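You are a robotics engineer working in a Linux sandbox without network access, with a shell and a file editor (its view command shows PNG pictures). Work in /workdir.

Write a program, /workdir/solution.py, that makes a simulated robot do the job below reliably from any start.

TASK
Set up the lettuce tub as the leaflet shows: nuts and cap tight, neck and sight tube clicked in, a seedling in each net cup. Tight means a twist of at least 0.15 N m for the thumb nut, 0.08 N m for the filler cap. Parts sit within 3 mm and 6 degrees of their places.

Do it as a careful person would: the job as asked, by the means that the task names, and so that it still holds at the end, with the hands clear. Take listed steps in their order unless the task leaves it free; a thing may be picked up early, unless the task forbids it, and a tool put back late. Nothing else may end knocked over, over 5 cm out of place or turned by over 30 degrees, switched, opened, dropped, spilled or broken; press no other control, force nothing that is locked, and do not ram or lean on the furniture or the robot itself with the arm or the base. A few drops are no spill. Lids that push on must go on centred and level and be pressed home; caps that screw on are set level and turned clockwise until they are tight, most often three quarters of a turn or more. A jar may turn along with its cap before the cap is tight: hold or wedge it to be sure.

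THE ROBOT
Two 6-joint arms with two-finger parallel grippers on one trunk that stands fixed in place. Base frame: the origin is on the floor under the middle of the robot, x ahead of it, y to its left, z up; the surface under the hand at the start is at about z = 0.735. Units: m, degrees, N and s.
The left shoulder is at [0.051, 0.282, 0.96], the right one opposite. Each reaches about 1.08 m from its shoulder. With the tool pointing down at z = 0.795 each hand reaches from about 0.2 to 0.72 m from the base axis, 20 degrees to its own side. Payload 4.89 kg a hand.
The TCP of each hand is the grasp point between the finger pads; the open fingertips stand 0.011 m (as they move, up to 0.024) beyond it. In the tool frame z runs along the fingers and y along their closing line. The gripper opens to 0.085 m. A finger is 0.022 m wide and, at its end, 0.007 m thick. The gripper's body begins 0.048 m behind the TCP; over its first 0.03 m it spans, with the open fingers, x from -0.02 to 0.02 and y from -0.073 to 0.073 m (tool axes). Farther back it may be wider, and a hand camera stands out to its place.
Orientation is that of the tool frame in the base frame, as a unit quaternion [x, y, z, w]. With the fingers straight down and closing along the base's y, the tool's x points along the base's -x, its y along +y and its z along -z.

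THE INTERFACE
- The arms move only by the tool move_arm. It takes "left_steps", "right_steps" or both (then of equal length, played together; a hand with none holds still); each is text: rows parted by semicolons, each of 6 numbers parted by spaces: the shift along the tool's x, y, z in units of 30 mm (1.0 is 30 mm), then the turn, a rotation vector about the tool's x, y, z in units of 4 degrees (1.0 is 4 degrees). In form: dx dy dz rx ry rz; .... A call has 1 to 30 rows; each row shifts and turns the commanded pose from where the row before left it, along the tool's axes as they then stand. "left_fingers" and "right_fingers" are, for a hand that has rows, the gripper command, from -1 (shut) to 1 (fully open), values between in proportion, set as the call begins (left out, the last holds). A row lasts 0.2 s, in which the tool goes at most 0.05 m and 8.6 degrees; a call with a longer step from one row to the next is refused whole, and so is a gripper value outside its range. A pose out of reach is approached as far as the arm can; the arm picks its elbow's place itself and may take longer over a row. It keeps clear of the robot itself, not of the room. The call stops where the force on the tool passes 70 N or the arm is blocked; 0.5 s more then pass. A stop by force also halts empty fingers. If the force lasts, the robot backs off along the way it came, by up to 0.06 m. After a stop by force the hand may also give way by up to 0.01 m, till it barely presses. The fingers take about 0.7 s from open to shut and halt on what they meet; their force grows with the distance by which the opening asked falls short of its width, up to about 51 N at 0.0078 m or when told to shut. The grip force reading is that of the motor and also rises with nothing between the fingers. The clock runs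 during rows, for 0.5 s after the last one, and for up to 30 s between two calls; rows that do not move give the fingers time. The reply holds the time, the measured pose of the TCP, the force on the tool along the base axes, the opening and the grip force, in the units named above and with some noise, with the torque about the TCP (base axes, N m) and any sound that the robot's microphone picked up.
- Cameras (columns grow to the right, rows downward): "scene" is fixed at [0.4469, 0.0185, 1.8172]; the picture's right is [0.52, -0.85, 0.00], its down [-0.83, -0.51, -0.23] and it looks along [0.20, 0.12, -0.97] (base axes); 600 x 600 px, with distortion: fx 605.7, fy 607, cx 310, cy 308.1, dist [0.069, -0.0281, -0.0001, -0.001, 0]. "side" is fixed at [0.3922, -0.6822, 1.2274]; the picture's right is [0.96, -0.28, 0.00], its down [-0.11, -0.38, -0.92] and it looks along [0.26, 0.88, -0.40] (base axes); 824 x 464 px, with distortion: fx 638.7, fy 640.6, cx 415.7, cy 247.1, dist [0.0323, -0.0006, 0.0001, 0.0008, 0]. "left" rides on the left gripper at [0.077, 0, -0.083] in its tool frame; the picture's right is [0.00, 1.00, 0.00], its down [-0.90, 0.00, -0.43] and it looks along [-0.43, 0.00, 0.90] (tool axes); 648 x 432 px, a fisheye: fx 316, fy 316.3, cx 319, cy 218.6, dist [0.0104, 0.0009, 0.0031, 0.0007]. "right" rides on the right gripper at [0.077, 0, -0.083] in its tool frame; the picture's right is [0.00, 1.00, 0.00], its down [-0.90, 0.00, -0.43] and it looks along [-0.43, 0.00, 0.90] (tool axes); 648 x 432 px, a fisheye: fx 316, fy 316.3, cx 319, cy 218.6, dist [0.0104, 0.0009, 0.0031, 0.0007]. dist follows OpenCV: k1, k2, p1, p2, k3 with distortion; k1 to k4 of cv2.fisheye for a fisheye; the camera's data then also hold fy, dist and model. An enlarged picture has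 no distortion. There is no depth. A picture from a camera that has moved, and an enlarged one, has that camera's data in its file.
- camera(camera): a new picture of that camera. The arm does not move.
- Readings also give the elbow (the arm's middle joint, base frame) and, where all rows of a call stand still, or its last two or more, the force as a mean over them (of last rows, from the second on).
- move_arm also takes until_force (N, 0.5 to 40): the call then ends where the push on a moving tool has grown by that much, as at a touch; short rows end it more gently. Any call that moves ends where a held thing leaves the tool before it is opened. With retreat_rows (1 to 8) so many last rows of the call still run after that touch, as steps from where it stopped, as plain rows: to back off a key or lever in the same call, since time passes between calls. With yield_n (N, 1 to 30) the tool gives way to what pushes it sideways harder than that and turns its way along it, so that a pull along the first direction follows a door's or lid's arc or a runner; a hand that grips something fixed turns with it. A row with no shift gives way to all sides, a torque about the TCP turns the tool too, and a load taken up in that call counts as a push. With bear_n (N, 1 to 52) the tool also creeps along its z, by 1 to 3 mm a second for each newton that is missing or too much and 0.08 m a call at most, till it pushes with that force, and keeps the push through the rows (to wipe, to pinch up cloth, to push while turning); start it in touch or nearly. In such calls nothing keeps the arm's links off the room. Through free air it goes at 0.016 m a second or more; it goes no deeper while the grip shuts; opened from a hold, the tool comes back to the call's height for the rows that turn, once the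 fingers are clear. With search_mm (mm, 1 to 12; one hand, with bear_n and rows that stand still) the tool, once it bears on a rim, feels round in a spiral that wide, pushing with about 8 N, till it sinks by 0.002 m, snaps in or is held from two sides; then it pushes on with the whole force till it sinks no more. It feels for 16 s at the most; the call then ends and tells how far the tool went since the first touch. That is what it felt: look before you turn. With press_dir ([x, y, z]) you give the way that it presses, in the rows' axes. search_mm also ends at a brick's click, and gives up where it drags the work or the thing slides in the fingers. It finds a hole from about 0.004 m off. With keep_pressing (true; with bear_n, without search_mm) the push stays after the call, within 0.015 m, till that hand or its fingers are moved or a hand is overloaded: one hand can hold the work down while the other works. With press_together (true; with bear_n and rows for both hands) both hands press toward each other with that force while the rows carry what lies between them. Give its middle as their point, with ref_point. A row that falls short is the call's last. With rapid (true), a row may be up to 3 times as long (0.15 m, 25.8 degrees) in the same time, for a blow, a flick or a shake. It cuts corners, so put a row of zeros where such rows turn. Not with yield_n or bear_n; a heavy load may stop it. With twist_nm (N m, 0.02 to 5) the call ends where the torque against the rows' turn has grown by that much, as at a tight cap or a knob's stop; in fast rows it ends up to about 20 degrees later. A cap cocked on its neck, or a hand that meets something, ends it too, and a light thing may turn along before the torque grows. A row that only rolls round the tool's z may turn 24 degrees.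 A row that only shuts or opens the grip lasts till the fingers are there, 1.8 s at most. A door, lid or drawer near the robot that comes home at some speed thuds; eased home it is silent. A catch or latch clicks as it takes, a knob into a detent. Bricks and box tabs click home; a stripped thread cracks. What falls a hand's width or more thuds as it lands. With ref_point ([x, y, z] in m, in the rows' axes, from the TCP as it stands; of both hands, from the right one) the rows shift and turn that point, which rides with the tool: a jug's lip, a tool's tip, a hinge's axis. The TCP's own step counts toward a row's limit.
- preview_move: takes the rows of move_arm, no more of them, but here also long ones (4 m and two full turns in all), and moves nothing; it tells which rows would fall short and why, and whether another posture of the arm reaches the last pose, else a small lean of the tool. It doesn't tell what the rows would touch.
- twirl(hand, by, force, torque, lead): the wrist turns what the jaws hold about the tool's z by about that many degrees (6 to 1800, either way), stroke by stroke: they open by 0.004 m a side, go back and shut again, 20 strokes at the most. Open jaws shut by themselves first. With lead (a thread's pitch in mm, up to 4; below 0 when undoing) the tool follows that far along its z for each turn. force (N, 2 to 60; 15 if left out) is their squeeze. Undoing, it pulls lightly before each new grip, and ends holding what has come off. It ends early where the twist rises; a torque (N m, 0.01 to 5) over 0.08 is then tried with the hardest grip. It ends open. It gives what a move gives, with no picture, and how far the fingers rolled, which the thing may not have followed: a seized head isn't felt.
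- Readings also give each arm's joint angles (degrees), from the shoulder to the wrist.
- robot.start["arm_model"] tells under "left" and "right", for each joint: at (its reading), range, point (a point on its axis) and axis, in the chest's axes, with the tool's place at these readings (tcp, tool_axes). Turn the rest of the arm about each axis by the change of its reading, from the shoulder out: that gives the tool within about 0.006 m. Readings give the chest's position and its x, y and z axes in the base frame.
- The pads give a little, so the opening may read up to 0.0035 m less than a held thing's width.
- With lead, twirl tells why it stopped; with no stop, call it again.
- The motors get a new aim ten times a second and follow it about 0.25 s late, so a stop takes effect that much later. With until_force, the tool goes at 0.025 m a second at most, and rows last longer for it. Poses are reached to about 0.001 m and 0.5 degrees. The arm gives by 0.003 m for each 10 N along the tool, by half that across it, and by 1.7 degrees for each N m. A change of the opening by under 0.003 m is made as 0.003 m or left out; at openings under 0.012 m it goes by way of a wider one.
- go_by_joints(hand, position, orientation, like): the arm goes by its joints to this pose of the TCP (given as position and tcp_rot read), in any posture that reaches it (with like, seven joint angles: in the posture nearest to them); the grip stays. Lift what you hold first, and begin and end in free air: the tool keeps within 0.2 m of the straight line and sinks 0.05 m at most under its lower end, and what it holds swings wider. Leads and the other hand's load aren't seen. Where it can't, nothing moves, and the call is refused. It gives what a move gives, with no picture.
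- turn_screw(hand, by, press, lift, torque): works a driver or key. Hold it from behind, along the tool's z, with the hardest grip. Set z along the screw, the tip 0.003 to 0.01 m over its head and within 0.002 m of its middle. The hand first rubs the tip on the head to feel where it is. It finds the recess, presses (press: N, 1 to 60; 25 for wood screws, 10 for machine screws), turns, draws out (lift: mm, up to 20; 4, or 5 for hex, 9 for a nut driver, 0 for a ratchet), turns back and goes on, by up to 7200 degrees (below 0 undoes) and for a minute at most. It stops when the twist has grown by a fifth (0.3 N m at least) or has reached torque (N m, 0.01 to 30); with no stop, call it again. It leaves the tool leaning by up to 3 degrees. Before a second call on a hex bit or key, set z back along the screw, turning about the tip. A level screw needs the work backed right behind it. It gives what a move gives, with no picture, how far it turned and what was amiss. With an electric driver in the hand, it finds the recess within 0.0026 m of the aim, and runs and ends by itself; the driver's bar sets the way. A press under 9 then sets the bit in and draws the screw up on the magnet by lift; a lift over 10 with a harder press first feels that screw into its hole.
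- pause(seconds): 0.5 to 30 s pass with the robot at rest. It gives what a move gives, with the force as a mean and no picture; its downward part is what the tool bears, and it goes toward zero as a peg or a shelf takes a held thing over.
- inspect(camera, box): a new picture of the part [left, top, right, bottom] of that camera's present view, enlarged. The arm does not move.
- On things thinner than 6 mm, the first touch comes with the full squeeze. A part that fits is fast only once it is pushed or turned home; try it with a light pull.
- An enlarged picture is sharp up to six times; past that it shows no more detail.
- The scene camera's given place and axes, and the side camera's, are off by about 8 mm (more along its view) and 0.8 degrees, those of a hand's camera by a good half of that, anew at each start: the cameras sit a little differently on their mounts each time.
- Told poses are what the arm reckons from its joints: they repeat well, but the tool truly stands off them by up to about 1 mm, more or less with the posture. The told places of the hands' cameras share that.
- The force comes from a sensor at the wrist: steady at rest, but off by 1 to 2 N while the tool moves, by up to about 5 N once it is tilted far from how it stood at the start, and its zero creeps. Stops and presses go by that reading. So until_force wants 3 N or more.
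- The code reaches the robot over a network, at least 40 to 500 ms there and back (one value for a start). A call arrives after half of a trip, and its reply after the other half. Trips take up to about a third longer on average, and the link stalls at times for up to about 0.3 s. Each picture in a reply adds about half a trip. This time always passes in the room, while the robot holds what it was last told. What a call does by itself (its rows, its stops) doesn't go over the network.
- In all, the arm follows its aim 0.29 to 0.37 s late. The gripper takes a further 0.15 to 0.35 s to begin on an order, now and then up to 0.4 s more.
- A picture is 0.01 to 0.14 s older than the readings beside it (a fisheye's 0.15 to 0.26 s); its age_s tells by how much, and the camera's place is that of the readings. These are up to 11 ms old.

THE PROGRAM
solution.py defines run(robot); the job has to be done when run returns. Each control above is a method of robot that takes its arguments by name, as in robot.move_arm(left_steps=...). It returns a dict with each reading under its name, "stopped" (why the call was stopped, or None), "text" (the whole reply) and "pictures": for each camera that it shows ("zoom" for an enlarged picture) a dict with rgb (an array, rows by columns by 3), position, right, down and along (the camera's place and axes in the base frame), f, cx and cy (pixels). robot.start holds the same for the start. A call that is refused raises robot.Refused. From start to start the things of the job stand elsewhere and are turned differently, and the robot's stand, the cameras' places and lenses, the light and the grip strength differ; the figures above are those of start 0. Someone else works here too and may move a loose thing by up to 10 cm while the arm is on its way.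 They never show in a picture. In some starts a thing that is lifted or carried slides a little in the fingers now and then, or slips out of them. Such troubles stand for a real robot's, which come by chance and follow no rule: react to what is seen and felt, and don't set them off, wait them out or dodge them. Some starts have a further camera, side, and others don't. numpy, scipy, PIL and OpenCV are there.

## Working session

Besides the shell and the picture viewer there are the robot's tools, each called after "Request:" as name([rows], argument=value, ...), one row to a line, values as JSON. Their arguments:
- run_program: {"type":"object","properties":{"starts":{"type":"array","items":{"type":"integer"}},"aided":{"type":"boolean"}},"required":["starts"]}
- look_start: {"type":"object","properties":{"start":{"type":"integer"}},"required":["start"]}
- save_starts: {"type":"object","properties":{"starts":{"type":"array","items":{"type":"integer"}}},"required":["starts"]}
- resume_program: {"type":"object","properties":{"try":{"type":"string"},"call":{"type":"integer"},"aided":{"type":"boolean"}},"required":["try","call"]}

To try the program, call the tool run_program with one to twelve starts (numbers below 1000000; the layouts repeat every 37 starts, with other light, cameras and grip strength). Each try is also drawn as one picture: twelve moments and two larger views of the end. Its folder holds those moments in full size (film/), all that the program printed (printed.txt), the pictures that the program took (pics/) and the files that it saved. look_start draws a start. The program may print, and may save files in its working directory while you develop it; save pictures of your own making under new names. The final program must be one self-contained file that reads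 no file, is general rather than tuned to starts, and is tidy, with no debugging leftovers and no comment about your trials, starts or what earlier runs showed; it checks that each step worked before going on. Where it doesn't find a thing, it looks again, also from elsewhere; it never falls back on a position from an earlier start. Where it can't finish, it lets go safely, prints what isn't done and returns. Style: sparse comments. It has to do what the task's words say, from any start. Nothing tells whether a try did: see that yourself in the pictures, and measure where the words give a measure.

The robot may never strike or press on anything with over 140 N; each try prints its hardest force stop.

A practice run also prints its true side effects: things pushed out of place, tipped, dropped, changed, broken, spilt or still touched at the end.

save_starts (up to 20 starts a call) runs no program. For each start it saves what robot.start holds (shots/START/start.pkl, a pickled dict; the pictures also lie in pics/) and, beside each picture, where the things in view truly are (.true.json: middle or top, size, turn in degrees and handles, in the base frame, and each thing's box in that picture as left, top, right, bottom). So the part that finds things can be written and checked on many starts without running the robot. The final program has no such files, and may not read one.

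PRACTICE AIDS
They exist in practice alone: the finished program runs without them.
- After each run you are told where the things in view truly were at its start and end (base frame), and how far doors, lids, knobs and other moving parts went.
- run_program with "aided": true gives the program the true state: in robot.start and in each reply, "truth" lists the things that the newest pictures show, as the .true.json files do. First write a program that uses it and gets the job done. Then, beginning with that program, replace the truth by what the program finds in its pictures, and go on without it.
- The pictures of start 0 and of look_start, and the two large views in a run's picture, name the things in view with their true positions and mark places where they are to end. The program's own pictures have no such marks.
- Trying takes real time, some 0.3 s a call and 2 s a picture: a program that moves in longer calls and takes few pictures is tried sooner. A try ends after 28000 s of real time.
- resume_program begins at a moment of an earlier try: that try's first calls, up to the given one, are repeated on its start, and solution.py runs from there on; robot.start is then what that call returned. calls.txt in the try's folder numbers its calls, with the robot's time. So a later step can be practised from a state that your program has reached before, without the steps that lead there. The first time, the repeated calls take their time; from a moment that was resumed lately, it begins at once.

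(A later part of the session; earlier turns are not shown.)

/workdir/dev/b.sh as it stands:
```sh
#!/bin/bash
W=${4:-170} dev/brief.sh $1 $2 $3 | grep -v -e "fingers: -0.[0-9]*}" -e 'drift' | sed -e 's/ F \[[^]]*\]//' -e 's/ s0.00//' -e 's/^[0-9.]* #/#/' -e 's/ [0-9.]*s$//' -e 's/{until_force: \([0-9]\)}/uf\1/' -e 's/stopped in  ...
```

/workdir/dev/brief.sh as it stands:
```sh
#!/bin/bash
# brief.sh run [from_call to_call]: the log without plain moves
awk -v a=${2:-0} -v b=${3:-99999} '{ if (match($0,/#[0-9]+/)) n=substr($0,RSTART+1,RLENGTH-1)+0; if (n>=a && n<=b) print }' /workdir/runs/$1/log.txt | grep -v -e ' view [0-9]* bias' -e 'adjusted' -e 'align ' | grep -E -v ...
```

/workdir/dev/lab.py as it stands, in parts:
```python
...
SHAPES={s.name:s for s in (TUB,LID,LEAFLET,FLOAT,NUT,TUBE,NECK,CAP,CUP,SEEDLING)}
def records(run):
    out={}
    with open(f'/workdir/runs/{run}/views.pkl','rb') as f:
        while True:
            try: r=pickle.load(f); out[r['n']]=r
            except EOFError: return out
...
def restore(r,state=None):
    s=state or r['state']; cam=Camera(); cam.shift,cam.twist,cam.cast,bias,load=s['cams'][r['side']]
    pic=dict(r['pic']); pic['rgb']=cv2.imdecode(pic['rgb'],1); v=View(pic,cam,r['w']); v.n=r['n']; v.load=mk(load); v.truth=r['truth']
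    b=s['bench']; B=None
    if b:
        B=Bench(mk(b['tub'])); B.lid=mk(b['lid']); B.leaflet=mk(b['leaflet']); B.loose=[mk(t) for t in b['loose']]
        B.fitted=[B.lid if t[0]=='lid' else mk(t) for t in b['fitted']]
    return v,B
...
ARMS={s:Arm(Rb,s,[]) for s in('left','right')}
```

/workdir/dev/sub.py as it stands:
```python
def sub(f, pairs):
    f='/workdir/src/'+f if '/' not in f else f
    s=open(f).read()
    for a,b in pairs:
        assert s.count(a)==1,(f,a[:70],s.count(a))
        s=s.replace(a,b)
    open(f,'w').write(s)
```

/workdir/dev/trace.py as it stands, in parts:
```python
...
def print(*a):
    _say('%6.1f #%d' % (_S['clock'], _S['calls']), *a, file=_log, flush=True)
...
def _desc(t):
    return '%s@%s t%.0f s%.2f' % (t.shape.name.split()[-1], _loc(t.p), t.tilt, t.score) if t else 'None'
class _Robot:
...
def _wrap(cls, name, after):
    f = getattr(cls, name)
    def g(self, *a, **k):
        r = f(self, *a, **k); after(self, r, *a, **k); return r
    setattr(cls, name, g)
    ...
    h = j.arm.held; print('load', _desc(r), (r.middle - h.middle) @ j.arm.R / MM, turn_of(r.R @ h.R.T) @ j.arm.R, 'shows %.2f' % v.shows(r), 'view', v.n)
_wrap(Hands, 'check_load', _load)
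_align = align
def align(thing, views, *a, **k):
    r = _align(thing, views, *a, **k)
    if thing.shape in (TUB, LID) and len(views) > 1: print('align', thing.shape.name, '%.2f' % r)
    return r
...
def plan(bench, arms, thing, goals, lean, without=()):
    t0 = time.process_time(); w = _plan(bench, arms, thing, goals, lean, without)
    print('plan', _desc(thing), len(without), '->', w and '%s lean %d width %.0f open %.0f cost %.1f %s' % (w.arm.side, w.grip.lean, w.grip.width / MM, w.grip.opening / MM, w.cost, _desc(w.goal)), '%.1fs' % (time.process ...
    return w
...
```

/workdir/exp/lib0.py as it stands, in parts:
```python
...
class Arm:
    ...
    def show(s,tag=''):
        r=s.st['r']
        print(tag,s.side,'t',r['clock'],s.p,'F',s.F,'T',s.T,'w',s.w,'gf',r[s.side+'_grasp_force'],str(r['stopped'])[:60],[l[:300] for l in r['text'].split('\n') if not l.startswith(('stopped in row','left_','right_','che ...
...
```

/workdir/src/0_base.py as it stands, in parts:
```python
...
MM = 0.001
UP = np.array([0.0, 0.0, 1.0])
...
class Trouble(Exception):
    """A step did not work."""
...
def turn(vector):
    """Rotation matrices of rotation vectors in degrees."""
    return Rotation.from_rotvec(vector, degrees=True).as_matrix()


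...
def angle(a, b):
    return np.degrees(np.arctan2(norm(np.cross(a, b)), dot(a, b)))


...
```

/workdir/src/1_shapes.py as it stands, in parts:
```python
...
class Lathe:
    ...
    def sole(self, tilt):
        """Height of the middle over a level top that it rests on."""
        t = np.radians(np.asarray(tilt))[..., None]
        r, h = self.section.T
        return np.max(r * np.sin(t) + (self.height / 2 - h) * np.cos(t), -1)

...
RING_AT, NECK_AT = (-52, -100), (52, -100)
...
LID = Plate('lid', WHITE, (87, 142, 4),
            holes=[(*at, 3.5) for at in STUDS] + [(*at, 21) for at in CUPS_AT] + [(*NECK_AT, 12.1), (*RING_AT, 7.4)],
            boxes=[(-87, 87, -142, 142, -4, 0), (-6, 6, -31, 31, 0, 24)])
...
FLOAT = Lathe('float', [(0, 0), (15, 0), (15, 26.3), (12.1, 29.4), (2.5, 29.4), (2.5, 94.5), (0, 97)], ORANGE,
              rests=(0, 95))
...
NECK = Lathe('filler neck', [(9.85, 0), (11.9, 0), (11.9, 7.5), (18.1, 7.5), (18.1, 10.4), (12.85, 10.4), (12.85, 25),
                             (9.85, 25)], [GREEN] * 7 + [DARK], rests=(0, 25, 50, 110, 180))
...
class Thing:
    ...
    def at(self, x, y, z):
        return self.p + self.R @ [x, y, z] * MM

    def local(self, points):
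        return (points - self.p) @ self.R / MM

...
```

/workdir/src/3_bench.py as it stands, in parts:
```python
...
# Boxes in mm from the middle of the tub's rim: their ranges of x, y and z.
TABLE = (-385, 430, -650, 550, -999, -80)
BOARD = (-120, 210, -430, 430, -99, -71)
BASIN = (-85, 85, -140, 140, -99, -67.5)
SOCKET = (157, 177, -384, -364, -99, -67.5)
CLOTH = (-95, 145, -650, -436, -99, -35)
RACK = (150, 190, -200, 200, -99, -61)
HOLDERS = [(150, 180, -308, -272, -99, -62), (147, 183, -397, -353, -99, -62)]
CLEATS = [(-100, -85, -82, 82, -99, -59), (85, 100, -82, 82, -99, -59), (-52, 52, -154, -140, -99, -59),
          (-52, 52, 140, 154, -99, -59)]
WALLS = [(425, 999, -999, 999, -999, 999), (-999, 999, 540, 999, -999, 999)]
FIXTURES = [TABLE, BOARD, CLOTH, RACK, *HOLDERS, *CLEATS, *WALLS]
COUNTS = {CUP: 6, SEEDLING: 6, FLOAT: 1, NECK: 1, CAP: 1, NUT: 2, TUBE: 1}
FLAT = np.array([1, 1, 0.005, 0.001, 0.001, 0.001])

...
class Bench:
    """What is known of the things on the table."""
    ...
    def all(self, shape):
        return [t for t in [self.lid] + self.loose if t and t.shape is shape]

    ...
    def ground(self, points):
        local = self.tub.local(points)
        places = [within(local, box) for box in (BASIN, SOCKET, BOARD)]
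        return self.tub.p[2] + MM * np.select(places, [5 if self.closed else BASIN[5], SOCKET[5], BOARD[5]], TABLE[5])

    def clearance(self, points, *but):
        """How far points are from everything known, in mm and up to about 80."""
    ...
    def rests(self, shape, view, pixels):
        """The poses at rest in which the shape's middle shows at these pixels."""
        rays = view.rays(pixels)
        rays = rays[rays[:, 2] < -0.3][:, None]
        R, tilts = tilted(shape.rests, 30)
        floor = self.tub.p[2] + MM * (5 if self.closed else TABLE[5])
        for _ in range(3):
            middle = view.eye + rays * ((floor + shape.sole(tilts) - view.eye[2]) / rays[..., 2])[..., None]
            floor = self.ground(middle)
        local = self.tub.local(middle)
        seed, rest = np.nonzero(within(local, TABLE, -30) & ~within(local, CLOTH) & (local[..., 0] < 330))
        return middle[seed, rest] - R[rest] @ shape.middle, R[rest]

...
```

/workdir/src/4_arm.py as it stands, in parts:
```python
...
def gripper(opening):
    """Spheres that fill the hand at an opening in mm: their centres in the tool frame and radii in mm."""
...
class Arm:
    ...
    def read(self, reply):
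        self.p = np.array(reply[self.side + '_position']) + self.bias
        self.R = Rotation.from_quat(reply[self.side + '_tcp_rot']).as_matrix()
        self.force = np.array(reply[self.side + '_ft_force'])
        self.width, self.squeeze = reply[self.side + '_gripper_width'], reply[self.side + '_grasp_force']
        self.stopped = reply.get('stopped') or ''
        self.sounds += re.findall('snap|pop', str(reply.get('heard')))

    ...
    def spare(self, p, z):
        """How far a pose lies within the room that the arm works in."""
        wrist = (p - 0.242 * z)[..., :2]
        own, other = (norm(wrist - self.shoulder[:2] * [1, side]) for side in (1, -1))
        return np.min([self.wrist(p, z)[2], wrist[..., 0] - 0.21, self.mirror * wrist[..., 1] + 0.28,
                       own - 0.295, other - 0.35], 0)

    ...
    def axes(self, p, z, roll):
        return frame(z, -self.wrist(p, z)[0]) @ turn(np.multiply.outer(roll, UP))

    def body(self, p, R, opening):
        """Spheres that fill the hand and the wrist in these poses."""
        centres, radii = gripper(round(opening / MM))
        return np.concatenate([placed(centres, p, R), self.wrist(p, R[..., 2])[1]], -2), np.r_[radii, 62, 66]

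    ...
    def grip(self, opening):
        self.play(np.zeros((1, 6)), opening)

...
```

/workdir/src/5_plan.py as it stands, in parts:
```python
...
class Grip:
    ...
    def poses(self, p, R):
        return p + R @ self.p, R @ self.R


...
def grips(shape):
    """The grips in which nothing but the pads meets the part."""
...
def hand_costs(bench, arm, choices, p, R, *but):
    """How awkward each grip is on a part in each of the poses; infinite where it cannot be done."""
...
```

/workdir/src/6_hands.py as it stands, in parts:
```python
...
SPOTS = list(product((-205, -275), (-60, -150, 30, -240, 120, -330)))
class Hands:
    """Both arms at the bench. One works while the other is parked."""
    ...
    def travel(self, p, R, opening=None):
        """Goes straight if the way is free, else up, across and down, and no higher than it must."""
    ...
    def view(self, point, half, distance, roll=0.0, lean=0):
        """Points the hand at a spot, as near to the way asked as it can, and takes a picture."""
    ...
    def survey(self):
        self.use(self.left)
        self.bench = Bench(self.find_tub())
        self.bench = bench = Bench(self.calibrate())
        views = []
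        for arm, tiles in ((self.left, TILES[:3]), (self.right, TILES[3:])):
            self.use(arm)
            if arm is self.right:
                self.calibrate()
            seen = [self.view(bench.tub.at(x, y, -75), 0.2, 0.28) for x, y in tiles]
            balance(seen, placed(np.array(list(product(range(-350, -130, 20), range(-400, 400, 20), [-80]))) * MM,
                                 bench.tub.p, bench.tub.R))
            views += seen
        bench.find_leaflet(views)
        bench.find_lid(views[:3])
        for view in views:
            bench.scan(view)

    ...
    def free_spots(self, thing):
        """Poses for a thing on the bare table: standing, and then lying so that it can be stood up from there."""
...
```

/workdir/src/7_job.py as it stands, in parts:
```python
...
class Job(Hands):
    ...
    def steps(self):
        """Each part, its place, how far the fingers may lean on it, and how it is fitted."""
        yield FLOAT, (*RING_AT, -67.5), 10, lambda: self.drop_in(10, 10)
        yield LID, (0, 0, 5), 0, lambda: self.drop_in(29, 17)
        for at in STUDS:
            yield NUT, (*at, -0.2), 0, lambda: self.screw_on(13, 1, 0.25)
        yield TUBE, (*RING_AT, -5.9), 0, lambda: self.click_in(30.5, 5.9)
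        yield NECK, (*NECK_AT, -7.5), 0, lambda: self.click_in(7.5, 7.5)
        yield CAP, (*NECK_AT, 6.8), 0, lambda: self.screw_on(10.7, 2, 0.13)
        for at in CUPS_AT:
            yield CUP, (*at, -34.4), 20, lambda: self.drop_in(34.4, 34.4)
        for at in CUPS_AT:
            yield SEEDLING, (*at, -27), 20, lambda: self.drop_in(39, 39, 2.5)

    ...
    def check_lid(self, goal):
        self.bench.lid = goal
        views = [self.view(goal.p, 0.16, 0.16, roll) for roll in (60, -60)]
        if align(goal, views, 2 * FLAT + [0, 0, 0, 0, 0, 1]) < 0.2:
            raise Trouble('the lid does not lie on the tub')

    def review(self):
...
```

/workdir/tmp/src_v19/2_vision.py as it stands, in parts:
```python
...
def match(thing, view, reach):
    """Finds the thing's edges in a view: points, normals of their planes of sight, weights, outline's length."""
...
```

```bash
cd /workdir && python3 - <<'E'
exec(open('dev/sub.py').read())
sub('3_bench.py',[
("""TABLE = (-385, 430, -650, 550, -999, -80)
BOARD = (-120, 210, -430, 430, -99, -71)
BASIN = (-85, 85, -140, 140, -99, -67.5)
SOCKET = (157, 177, -384, -364, -99, -67.5)
CLOTH = (-95, 145, -650, -436, -99, -35)
RACK = (150, 190, -200, 200, -99, -61)
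HOLDERS = [(150, 180, -308, -272, -99, -62), (147, 183, -397, -353, -99, -62)]
CLEATS = [(-100, -85, -82, 82, -99, -59), (85, 100, -82, 82, -99, -59), (-52, 52, -154, -140, -99, -59),
          (-52, 52, 140, 154, -99, -59)]
""","""TABLE = (-385, 430, -650, 550, -999, -79)
BOARD = (-120, 210, -430, 430, -99, -70)
BASIN = (-85, 85, -140, 140, -99, -66.5)
SOCKET = (157, 177, -384, -364, -99, -66.5)
CLOTH = (-95, 145, -650, -436, -99, -35)
RACK = (150, 190, -200, 200, -99, -60)
HOLDERS = [(150, 180, -308, -272, -99, -61), (147, 183, -397, -353, -99, -61)]
CLEATS = [(-100, -85, -82, 82, -99, -58), (85, 100, -82, 82, -99, -58), (-52, 52, -154, -140, -99, -58),
          (-52, 52, 140, 154, -99, -58)]
"""),
("FIXTURES = [TABLE, BOARD, CLOTH, RACK, *HOLDERS, *CLEATS, *WALLS]\n","FIXTURES = [TABLE, BOARD, CLOTH, RACK, *HOLDERS, *CLEATS, *WALLS]\nLID_TOP = 6\n"),
("""        return self.tub.p[2] + MM * np.select(places, [5 if self.closed else BASIN[5], SOCKET[5], BOARD[5]], TABLE[5])""",
"""        heights = [LID_TOP if self.closed else BASIN[5], SOCKET[5], BOARD[5]]
        return self.tub.p[2] + MM * np.select(places, heights, TABLE[5])"""),
("MM * (5 if self.closed else TABLE[5])","MM * (LID_TOP if self.closed else TABLE[5])"),
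])
sub('7_job.py',[
("yield FLOAT, (*RING_AT, -67.5)","yield FLOAT, (*RING_AT, BASIN[5])"),
("yield LID, (0, 0, 5)","yield LID, (0, 0, LID_TOP)"),
("""        self.bench.lid = goal
        views = [self.view(goal.p, 0.16, 0.16, roll) for roll in (60, -60)]
        if align(goal, views, 2 * FLAT + [0, 0, 0, 0, 0, 1]) < 0.2:
            raise Trouble('the lid does not lie on the tub')
""","""        self.bench.lid, height = goal, goal.p[2]
        views = [self.view(goal.p, 0.16, 0.16, roll) for roll in (60, -60)]
        if align(goal, views, 2 * FLAT + [0, 0, 2, 0, 0, 1]) < 0.2 or abs(goal.p[2] - height) > 4 * MM:
            raise Trouble('the lid does not lie on the tub')
        goal.p = goal.p * [1, 1, 0] + height * UP
"""),
])
sub('6_hands.py',[("range(-400, 400, 20), [-80]))","range(-400, 400, 20), TABLE[5:]))")])
s=open('dev/trace.py').read()
s=s.replace("_wrap(Hands, 'check_load', _load)","_wrap(Hands, 'refit_load', _load)")
s=s.replace("_align = align\n","""_sip = Bench.shows_in_place
def _s(b, goal, view):
    global settle
    old, box = settle, []
    def settle(t, *a): old(t, *a); box.append(t)
    try: r = _sip(b, goal, view)
    finally: settle = old
    print('inplace', _desc(box[0]), (box[0].p - goal.p) / MM, r, 'view', view.n); return r
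Bench.shows_in_place = _s
_align = align
""")
open('dev/trace.py','w').write(s)
E
cat > dev/t_plan.py <<'E'
exec(open('dev/show.py').read().split("if __name__")[0])
R=records('019_start3')
for n in (462,):
    v,B=restore(R[n]); h=Hands.__new__(Hands); h.bench=B; h.left,h.right=ARMS['left'],ARMS['right']; h.arm=h.left
    t=min(B.all(NECK),key=lambda t:t.p[0]); t0=time.time(); w=plan(B,h.arms,t,h.free_spots(t),180)
    print(B.tub.p,B.tub.local(t.p),t.axis,w and (w.arm.side,w.grip.lean,B.tub.local(w.goal.p),w.goal.axis,w.cost),time.time()-t0)
    B.loose.remove(t); t=w.goal; B.loose.append(t); w=plan(B,h.arms,t,h.free_spots(t),180); print(w and (w.arm.side,w.grip.lean,B.tub.local(w.goal.p),w.goal.axis,w.cost))
# far reach
R=records('019_start1'); v,B=restore(R[171]); h.bench=B; a=h.arm=h.left; a.p,a.R,a.load,a.width=v.tool_p,v.tool_R,v.load,.033
a.p=B.tub.at(170.1,106.6,22)
def follow(p,R,**k): print(len(p),[B.tub.local(q).round().tolist() for q in p[::3]],a.spare(p,R[...,2]).min()); a.p,a.R=p[-1],R[-1]
a.follow=follow; p=B.tub.at(-44.4,87.5,98); h.travel(p,a.axes(p,-UP,0.))
E
python3 dev/t_plan.py
```

```text
[0.61 0.23 0.82] [-215.84  -59.28  -58.79] [ 0.9  -0.25 -0.37] None 13.175254344940186Traceback (most recent call last):
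  File "/workdir/dev/t_plan.py", line 7, in <module>
    B.loose.remove(t); t=w.goal; B.loose.append(t); w=plan(B,h.arms,t,h.free_spots(t),180); print(w and (w.arm.side,w.grip.lean,B.tub.local(w.goal.p),w.goal.axis,w.cost))
                         ^^^^^^
AttributeError: 'NoneType' object has no attribute 'goal'
```

```bash
cd /workdir && cat > dev/t_map.py <<'E'
exec(open('dev/show.py').read().split("if __name__")[0])
R=records('019_start3'); v,B=restore(R[462]); B.loose=[]; arms=list(ARMS.values())
for x0 in (.61,.76):
  d=[x0-B.tub.p[0],0,0]
  for t in {B.tub,B.leaflet,B.lid,*B.fitted}: t.p=t.p+d
  for S in [SHAPES[a] for a in sys.argv[1:]]:
    tilt=min(S.rests,key=lambda t:abs(t-90)); G=[g for g in grips(S) if tilt-60<abs(g.lean)<60]
    print(x0,S.name,sorted({(abs(g.lean),round(g.width/MM)) for g in G}))
    for x,y in SPOTS[:12:2]+SPOTS[1:2]:
        p=B.tub.at(x,y,TABLE[5]); spins=turn(np.arange(0,360,15)[:,None]*UP); s=''
        pl=[np.isfinite(hand_costs(B,a,G,p,spins)).any(1) for a in arms]
        for Rr in turn(np.arange(0,360,30)[:,None]*UP)@turn([0,tilt,0]):
            q=p+S.sole(tilt)*UP-Rr@S.middle
            s+='.LRB'[sum(k*np.isfinite(hand_costs(B,a,G,q,Rr@spins)).any() for k,a in zip((1,2),arms))]
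        print('  ',x,y,'place',[int(k.sum()) for k in pl],'pick',s)
E
python3 dev/t_map.py "filler neck" "sight tube"
```

```text
0.61 filler neck [(57, 26), (57, 36)]
   -205 -60 place [2, 2] pick ..LL...BBBB.
   -205 30 place [2, 2] pick ..LL...BLBB.
   -205 120 place [2, 2] pick .LLLL...LBB.
   -275 -60 place [2, 2] pick BBLL....LBBB
   -275 30 place [2, 2] pick BLLL....LBBB
   -275 120 place [2, 2] pick LLLL....LBBB
   -205 -150 place [2, 2] pick ..BLL..BBBBB
0.61 sight tube [(45, 18), (57, 18)]
   -205 -60 place [52, 52] pick .BLLL.LBBBBB
   -205 30 place [52, 52] pick .LLLL..BBBBB
   -205 120 place [52, 52] pick .LLLL..LBBBB
   -275 -60 place [52, 52] pick BBLL...BBBBB
   -275 30 place [52, 52] pick BLLL...LBBBB
   -275 120 place [52, 52] pick LLLL....LBBB
   -205 -150 place [52, 52] pick BBBBLLBBBBBB
0.76 filler neck [(57, 26), (57, 36)]
   -205 -60 place [2, 2] pick ..LLLLBBBBB.
   -205 30 place [2, 2] pick ..LLLLRBBBB.
   -205 120 place [2, 2] pick .LLLLL.BBBB.
   -275 -60 place [4, 4] pick LLLLL.BBBBBB
   -275 30 place [2, 2] pick LLLLL.LBBBBB
   -275 120 place [2, 2] pick LLLLL..LLBBB
   -205 -150 place [2, 2] pick ..LLBRBLBBBB
0.76 sight tube [(45, 18), (57, 18)]
   -205 -60 place [52, 52] pick .LLLLBBBBBBB
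   -205 30 place [52, 52] pick .LLLLLBBBBBB
   -205 120 place [52, 52] pick .LLLLLLBBBBB
   -275 -60 place [56, 56] pick BBLLLLBBBBBB
   -275 30 place [54, 52] pick BLLLLLLBBBBB
   -275 120 place [52, 52] pick LLLLLL.BBBBB
   -205 -150 place [52, 52] pick BBBBBBBBBBBB
```

```bash
cd /workdir && cat > dev/t_tmp.py <<'E'
exec(open('dev/show.py').read().split("if __name__")[0])
R=records('019_start3'); v,B=restore(R[462]); B.loose=[]; a=ARMS['left']; S=NECK
p=B.tub.at(-205,30,TABLE[5]); spins=turn(np.arange(0,360,15)[:,None]*UP)
for tilt in (110,106):
  Rr=turn(UP*270)@turn([0,tilt,0]); q=p+S.sole(tilt)*UP-Rr@S.middle
  for g in grips(S):
    if 45<abs(g.lean)<80 and g.opening-g.width>.01:
        out=[]
        for P,RR in ((p,spins),(q,Rr@spins)):
            tp,tR=g.poses(P,RR); c,r=a.body(tp,tR,g.opening); gap=(B.clearance(c)-r); ok=angle(tR[...,2],-UP)<72; k=np.argmax(np.where(ok,gap.min(1),-99))
            out.append('tilt %.0f gap %.1f at %s cost %.1f'%(angle(tR[k,:,2],-UP),gap[k].min(),(gripper(round(g.opening/MM))[0]/MM).round()[min(gap[k].argmin(),len(r)-3)],hand_costs(B,a,[g],P,RR).min()))
        print(tilt,g.lean,(g.p/MM).round(1),g.width,*out,sep=' | ')
E
python3 dev/t_tmp.py
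```

```text
110 | 57 | [15.9  0.  29.4] | 0.0257 | tilt 57 gap 7.7 at [-11.  26.  23.] cost 1.8 | tilt 53 gap -5.7 at [  82.    0. -100.] cost inf
110 | -57 | [-15.9   0.   29.4] | 0.0257 | tilt 57 gap -10.9 at [  82.    0. -100.] cost inf | tilt 53 gap 3.1 at [-11.  26.  23.] cost 1.8
110 | 57 | [15.2  0.  18.9] | 0.036000000000000004 | tilt 57 gap -1.9 at [-11.  32.  21.] cost inf | tilt 53 gap -2.9 at [  82.    0. -100.] cost inf
110 | -70 | [-17.    0.   15.2] | 0.036000000000000004 | tilt 70 gap -53.6 at [  82.    0. -100.] cost inf | tilt 40 gap 8.1 at [-11.  32.  21.] cost 1.4
110 | 70 | [17.   0.  15.2] | 0.036000000000000004 | tilt 70 gap -11.4 at [ -42.    0. -102.] cost inf | tilt 40 gap 8.1 at [ 11. -32.  21.] cost 1.9
110 | -57 | [-15.2   0.   18.9] | 0.036000000000000004 | tilt 57 gap -21.4 at [  82.    0. -100.] cost inf | tilt 53 gap 6.9 at [-11.  32.  21.] cost 1.7
110 | 57 | [18.5  0.  21. ] | 0.036000000000000004 | tilt 57 gap 0.3 at [-11.  32.  21.] cost inf | tilt 53 gap -0.4 at [  82.    0. -100.] cost inf
110 | -70 | [-20.8   0.   16.6] | 0.036000000000000004 | tilt 70 gap -52.3 at [  82.    0. -100.] cost inf | tilt 40 gap 11.1 at [-11.  32.  21.] cost 1.4
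110 | 70 | [20.8  0.  16.6] | 0.036000000000000004 | tilt 70 gap -10.0 at [ -42.    0. -102.] cost inf | tilt 40 gap 11.1 at [ 11. -32.  21.] cost 1.8
110 | -57 | [-18.5   0.   21. ] | 0.036000000000000004 | tilt 57 gap -19.3 at [  82.    0. -100.] cost inf | tilt 53 gap 9.3 at [-11.  32.  21.] cost 1.7
106 | 57 | [15.9  0.  29.4] | 0.0257 | tilt 57 gap 7.7 at [-11.  26.  23.] cost 1.8 | tilt 49 gap 4.3 at [ 11. -26.  23.] cost 4.5
106 | -57 | [-15.9   0.   29.4] | 0.0257 | tilt 57 gap -10.9 at [  82.    0. -100.] cost inf | tilt 49 gap 4.3 at [-11.  26.  23.] cost 1.7
106 | 57 | [15.2  0.  18.9] | 0.036000000000000004 | tilt 57 gap -1.9 at [-11.  32.  21.] cost inf | tilt 49 gap 7.4 at [  82.    0. -100.] cost 3.7
106 | -70 | [-17.    0.   15.2] | 0.036000000000000004 | tilt 70 gap -53.6 at [  82.    0. -100.] cost inf | tilt 36 gap 8.8 at [-11.  32.  21.] cost 1.4
106 | 70 | [17.   0.  15.2] | 0.036000000000000004 | tilt 70 gap -11.4 at [ -42.    0. -102.] cost inf | tilt 36 gap 8.8 at [ 11. -32.  21.] cost 1.7
106 | -57 | [-15.2   0.   18.9] | 0.036000000000000004 | tilt 57 gap -21.4 at [  82.    0. -100.] cost inf | tilt 49 gap 7.4 at [-11.  32.  21.] cost 1.6
106 | 57 | [18.5  0.  21. ] | 0.036000000000000004 | tilt 57 gap 0.3 at [-11.  32.  21.] cost inf | tilt 49 gap 10.0 at [  82.    0. -100.] cost 3.1
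106 | -70 | [-20.8   0.   16.6] | 0.036000000000000004 | tilt 70 gap -52.3 at [  82.    0. -100.] cost inf | tilt 36 gap 12.0 at [-11.  32.  21.] cost 1.4
106 | 70 | [20.8  0.  16.6] | 0.036000000000000004 | tilt 70 gap -10.0 at [ -42.    0. -102.] cost inf | tilt 36 gap 12.0 at [ 11. -32.  21.] cost 1.7
106 | -57 | [-18.5   0.   21. ] | 0.036000000000000004 | tilt 57 gap -19.3 at [  82.    0. -100.] cost inf | tilt 49 gap 10.1 at [-11.  32.  21.] cost 1.6
```

```bash
cd /workdir && for r in runs/01[89]*; do echo -n "${r#runs/}: "; grep -h ' examine ' $r/log.txt | sed -e 's/.*-> //' | grep -v -e None | python3 -c "
import sys,re
seen={}
for l in sys.stdin:
    m=re.match(r'(\w+)@\[([^\]]*)\] t(\d+)',l); x,y,z=map(float,m[2].split()); t=int(m[3])
    if x<-190 and any(abs(y-s)<25 for s in (-60,-150,30,-240,120,-330)) and m[1] in seen: continue
    seen.setdefault(m[1],[]).append((t,round(x),round(y)))
print(*['%s%s'%(k,' '.join('(t%d %d,%d)'%u for u in v[:3] if u[0]>3 or k=='neck')) for k,v in seen.items() if k=='neck' or k!='tube' and any(u[0]>3 for u in v)])"; done; grep -B22 -m1 'missed the filler neck' runs/019_start3/log.txt | grep -v -e adjusted -e ' view' | cut -c1-150 | tail -9
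```

```text
018_start4: nut(t15 -125,-426) neck(t0 208,-388) cap(t12 -82,-397)
019_start0: nut(t165 -131,-238) (t166 -131,-239) neck(t0 205,-299) cap(t177 -230,-319)
019_start1: neck(t0 93,-380)
019_start10: nut(t174 13,167) (t169 -61,-398)
019_start11: neck(t0 197,-369)
019_start2: 
019_start3: neck(t105 235,-380)
019_start5: neck(t0 124,-369) cap(t11 -130,-217) (t88 -217,186) (t88 -266,-33)
019_start6: float(t90 -136,-356) neck(t1 167,-373) (t1 167,-373) (t1 167,-373)
019_start7: nut(t21 -4,-309) neck(t0 200,-339)
019_start8: nut(t8 12,-361) (t11 -49,-253) neck(t1 212,-378) (t2 212,-378)
019_start9: nut(t17 -16,-346) neck(t29 216,-366) (t28 217,-366) (t29 218,-367)
        #1261 move l 6 {'fingers': -0.09} [-214.3  -59.6   17.5] F [-1.  1.  0.] w38.8 g0.1 
2571.7 #1262 confirm neck@[-205.6  -62.9  -72.7] t15 s0.65 [ 0.22 -0.13 -0.67] shows 1.00
        #1263 move l 3  [-213.4  -59.1   18.2] F [-2.  1.  0.] w38.8 g0.0 
        #1264 move l 17 {'until_force': 5} [-213.2  -58.2  -38.4] F [-2.  1.  0.] w38.8 g0.1 
        #1265 move l 3  [-213.6  -57.8  -37.4] F [-1.  1.  0.] w38.8 g0.1 
        #1266 move l 3  [-213.4  -59.3  -38.6] F [-1.  1.  0.] w38.8 g0.0 
        #1267 move l 3  [-213.9  -58.2  -37.3] F [-1.  1.  0.] w38.8 g0.1 
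        #1268 move l 1 {'fingers': -1.0} [-213.9  -58.2  -37.3] F [-1.  1.  0.] w33.7 g40.4 
2583.7 #1268 Trying again: the grip missed the filler neck.
```

```bash
cd /workdir && n=$(grep -m1 'examine neck' runs/019_start3/log.txt | grep -o '#[0-9]*' | tr -d '#'); dev/b.sh 019_start3 $n 1300 150 | head -48; dev/b.sh 019_start9 212 262 150
```

```text
#1112 examine neck@[ 253.1 -377.4 -72.2] t40 s0.89 -> neck@[ 235.2 -379.9 -60.2] t105 s0.83 [278, 279]
#1112 plan neck@[ 235.2 -379.9 -60.2] t105 s0.83 0 -> right lean -110 width 36 open 49 cost 4.8 neck@[-216.7 -60. -59.4] t110
#1113 move r 5 {fingers: 0.15} [ 242.1 -380.8 10.3] w49.3 g0.0 
#1114 confirm neck@[ 235.2 -380. -61.5] t105 s0.91 [ 0.06 -0.06 -1.21] shows 1.00
#1119 move r 1 {fingers: -1.0} [ 242.3 -380.5 -45.2] w33.3 g39.6 
#1122 load neck@[-217.1 -61.2 -31.7] t107 s0.67 [-1.66 -0.46 1.92] [-0.17 -3.28 -0.04] shows 0.94 view 281
#1123 move r 15 uf3 [-211.9 -55.1 -44. ] w33.3 g39.8 TOUCH r13
#1124 move r 1 {fingers: 0.15} [-212. -55.1 -44. ] w49.3 g0.1 
#1129 examine neck@[-216.7 -60. -59.4] t110 s1.00 -> neck@[-219.5 -62.8 -60.3] t104 s0.89 [282, 283]
#1129 plan neck@[-219.5 -62.8 -60.3] t104 s0.89 0 -> left lean -90 width 36 open 49 cost 5.2 neck@[-216.7 120. -59.4] t110
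#1131 move l 10 {fingers: 0.15} [-210.9 -53.7 10.2] w49.0 g0.0 
#1132 confirm neck@[-219.2 -63.3 -60.4] t104 s0.78 [ 0.24 -0.39 -0.09] shows 1.00
#1139 move l 1 {fingers: -1.0} [-210.5 -53.7 -44.8] w33.3 g39.6 
#1142 load neck@[-215.8 120.2 -30.4] t109 s0.84 [-1.06 0.08 -0.08] [-0.11 -0.49 0. ] shows 0.96 view 285
#1143 move l 14 uf3 [-201.6 123.9 -44.3] w33.3 g39.6 TOUCH r10
#1144 move l 1 {fingers: 0.15} [-201.7 123.9 -44.3] w49.3 g0.0 
#1149 examine neck@[-216.7 120. -59.4] t110 s1.00 -> neck@[-217.5 120.2 -60.5] t102 s0.83 [286, 287]
#1149 plan neck@[-217.5 120.2 -60.5] t102 s0.83 0 -> left lean -90 width 36 open 49 cost 4.8 neck@[-216.7 -60. -59.4] t110
#1150 move l 6 {fingers: 0.15} [-205.1 122.5 9.4] w49.3 g0.1 
#1151 confirm neck@[-217.5 120.2 -61.2] t103 s0.87 [ 0.05 -0.05 -0.75] shows 1.00
#1154 move l 1 {fingers: -1.0} [-204.7 123. -44.9] w33.3 g39.8 
#1157 load neck@[-216.6 -60.3 -29.7] t110 s0.84 [ 0.13 0.34 -0.14] [ 0.01 -0.23 0.04] shows 0.96 view 289
#1158 move l 14 uf3 [-201.5 -64.3 -44.1] w33.3 g40.0 TOUCH r11
#1159 move l 1 {fingers: 0.15} [-201.4 -64.3 -44.1] w49.3 g0.0 
#1164 examine neck@[-216.7 -60. -59.4] t110 s1.00 -> neck@[-219. -59.1 -60.4] t103 s0.82 [290, 291]
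#1164 plan neck@[-219. -59.1 -60.4] t103 s0.82 0 -> left lean -90 width 36 open 49 cost 4.8 neck@[-216.7 30. -59.4] t110
#1165 move l 6 {fingers: 0.15} [-207. -62.5 9.8] w49.3 g0.1 
#1166 confirm neck@[-218.9 -59.1 -60.8] t102 s0.93 [ 0.03 -0.06 -0.29] shows 1.00
#1169 move l 1 {fingers: -1.0} [-207. -62. -45.] w33.3 g39.8 
#1172 load neck@[-217.1 29.9 -29.5] t111 s0.85 [-0.38 0.24 0.59] [-0.17 0.59 -0.06] shows 0.96 view 293
#1173 move l 15 uf3 [-203.3 26. -44.1] w33.3 g39.7 TOUCH r11
#1174 move l 1 {fingers: 0.15} [-203.3 26. -44. ] w49.3 g0.0 
#1179 examine neck@[-216.7 30. -59.4] t110 s1.00 -> neck@[-219.6 31. -60.3] t104 s0.82 [294, 295]
#1179 plan neck@[-219.6 31. -60.3] t104 s0.82 0 -> left lean -90 width 36 open 49 cost 4.8 neck@[-216.7 -60. -59.4] t110
#1180 move l 7 {fingers: 0.15} [-206.5 27.9 9.4] w49.3 g0.0 
#1181 confirm neck@[-219.8 31.1 -61. ] t102 s0.95 [-0.14 -0.07 -0.38] shows 1.00
#1189 move l 1 {fingers: -1.0} [-207.1 27.3 -45.4] w33.3 g39.3 
#1192 load neck@[-216.4 -60.1 -30. ] t112 s0.84 [-0.44 0.16 0.22] [0.06 1.55 0. ] shows 0.96 view 297
#1193 move l 14 uf3 [-202.1 -64. -44.9] w33.3 g39.3 TOUCH r11
#1194 move l 1 {fingers: 0.15} [-202.1 -64. -44.9] w49.3 g0.1 
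#1199 examine neck@[-216.7 -60. -59.4] t110 s1.00 -> neck@[-219. -59.3 -60.3] t104 s0.84 [298, 299]
#1199 plan neck@[-219. -59.3 -60.3] t104 s0.84 0 -> left lean -90 width 36 open 49 cost 4.8 neck@[-216.7 30. -59.4] t110
#1200 move l 6 {fingers: 0.15} [-205.4 -62.3 10.4] w49.3 g0.1 
#1201 confirm neck@[-219. -59.2 -61. ] t103 s0.94 [ 0.03 -0.08 -0.45] shows 1.00
#1204 move l 1 {fingers: -1.0} [-206.4 -62.5 -45.4] w33.3 g38.8 
#1207 load neck@[-217.1 30.3 -29.3] t111 s0.84 [-0.43 0.21 0.07] [ 0.04 1.22 -0.02] shows 0.96 view 301
#1208 move l 15 uf3 [-202.7 26.3 -45.1] w33.3 g39.1 TOUCH r12
#1209 move l 1 {fingers: 0.15} [-202.7 26.3 -45.1] w49.3 g0.2 
#218 examine neck@[ 226.1 -367.1 -80. ] t0 s0.60 -> neck@[ 216.4 -365.5 -73.1] t29 s0.85 [63, 64]
#218 plan neck@[ 216.4 -365.5 -73.1] t29 s0.85 0 -> right lean -45 width 26 open 39 cost 4.4 neck@[-205. -60. -80.] t0
#220 confirm neck@[ 216.6 -365.6 -73.2] t29 s0.85 [ 0.13 -0.13 -0.06] shows 1.00
#225 move r 1 {fingers: -1.0} [ 220.8 -368.7 -40.2] w34.4 g37.9 
#225 Trying again: the grip missed the filler neck.
#233 examine neck@[ 216.7 -366.4 -73.2] t28 s0.85 -> neck@[ 216.7 -366.4 -73.2] t28 s0.85 [67, 68]
#233 plan neck@[ 216.7 -366.4 -73.2] t28 s0.85 0 -> right lean -45 width 26 open 39 cost 4.4 neck@[-205. -60. -80.] t0
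#235 confirm neck@[ 216.9 -366.8 -73. ] t28 s0.84 [ 0.24 -0.33 0.21] shows 1.00
#238 move r 1 {fingers: -1.0} [ 221.5 -369.8 -39.5] w34.4 g37.8 
#238 Trying again: the grip missed the filler neck.
```

```bash
cd /workdir && dev/b.sh 019_start3 1236 1300 150 | grep -v -e 'fingers: 0' | head -24; grep ' view [0-9]* bias' runs/019_start3/log.txt | awk '{n=substr($1,2)+0; if (n>1240 && n<1285) printf "%s:%s ", $1,$3}'
```

```text
#1238 load neck@[-217.6 30.4 -29.3] t109 s0.84 [-0.25 0.24 0.01] [ 0. -1.04 0.08] shows 0.96 view 309
#1239 move l 15 uf3 [-203.2 26.4 -45. ] w33.3 g39.2 TOUCH r11
#1245 examine neck@[-216.7 30. -59.4] t110 s1.00 -> neck@[-220.4 31.6 -60.5] t102 s0.80 [310, 311]
#1245 plan neck@[-220.4 31.6 -60.5] t102 s0.80 0 -> left lean -90 width 36 open 49 cost 4.8 neck@[-216.7 -60. -59.4] t110
#1247 confirm neck@[-220.5 31.3 -60.3] t102 s0.95 [-0.07 -0.21 0.2 ] shows 1.00
#1250 move l 1 {fingers: -1.0} [-208.6 28.1 -44.7] w33.3 g40.1 
#1253 load neck@[-216. -60. -30.2] t112 s0.85 [-0.65 0.29 1.1 ] [ 0.01 1.91 -0.03] shows 0.96 view 313
#1254 move l 15 uf3 [-202. -63.5 -43.4] w33.3 g39.7 TOUCH r11
#1260 examine neck@[-216.7 -60. -59.4] t110 s1.00 -> neck@[-205.8 -62.2 -72.1] t14 s0.64 [314, 315]
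#1260 plan neck@[-205.8 -62.2 -72.1] t14 s0.64 0 -> left lean 0 width 26 open 39 cost 1.7 neck@[-205. 30. -80.] t0
#1262 confirm neck@[-205.6 -62.9 -72.7] t15 s0.65 [ 0.22 -0.13 -0.67] shows 1.00
#1268 move l 1 {fingers: -1.0} [-213.9 -58.2 -37.3] w33.7 g40.4 
#1268 Trying again: the grip missed the filler neck.
#1276 examine neck@[-217.7 -58.2 -59.7] t109 s0.75 -> neck@[-218.3 -58.4 -60.2] t104 s0.84 [318, 319]
#1276 plan neck@[-218.3 -58.4 -60.2] t104 s0.84 0 -> left lean -90 width 36 open 49 cost 4.8 neck@[-216.7 30. -59.4] t110
#1278 confirm neck@[-218.3 -58.2 -60.8] t104 s0.93 [ 0.01 0.13 -0.48] shows 1.00
#1282 move l 1 {fingers: -1.0} [-206.1 -61.6 -45.1] w33.3 g40.0 
#1285 load neck@[-217.4 30. -29.4] t108 s0.84 [0.26 0.23 0.08] [ 0.15 -1.84 0.03] shows 0.94 view 321
#1286 move l 15 uf3 [-202.8 25.5 -44.3] w33.3 g39.4 TOUCH r12
#1292 examine neck@[-216.7 30. -59.4] t110 s1.00 -> neck@[-218.9 30.6 -60.2] t104 s0.79 [322, 323]
#1292 plan neck@[-218.9 30.6 -60.2] t104 s0.79 0 -> left lean -90 width 36 open 49 cost 4.8 neck@[-216.7 -60. -59.4] t110
#1294 confirm neck@[-219.1 30.5 -60.9] t103 s0.94 [-0.12 -0.21 -0.34] shows 1.00
#1297 move l 1 {fingers: -1.0} [-206.1 27.6 -44.8] w33.3 g39.6 
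#1300 load neck@[-216.8 -59.5 -30.2] t111 s0.85 [-0.42 0.24 0.25] [ 0.09 1.5 -0.05] shows 0.96 view 325
#1243:310 #1245:311 #1247:312 #1253:313 #1258:314 #1260:315 #1262:316 #1272:317 #1274:318 #1276:319 #1278:320 
```

```bash
cd /workdir && python3 dev/show.py 019_start3 h30 310 311 314 315 316 318 319 320 460 461
```

```text
(no output)
```

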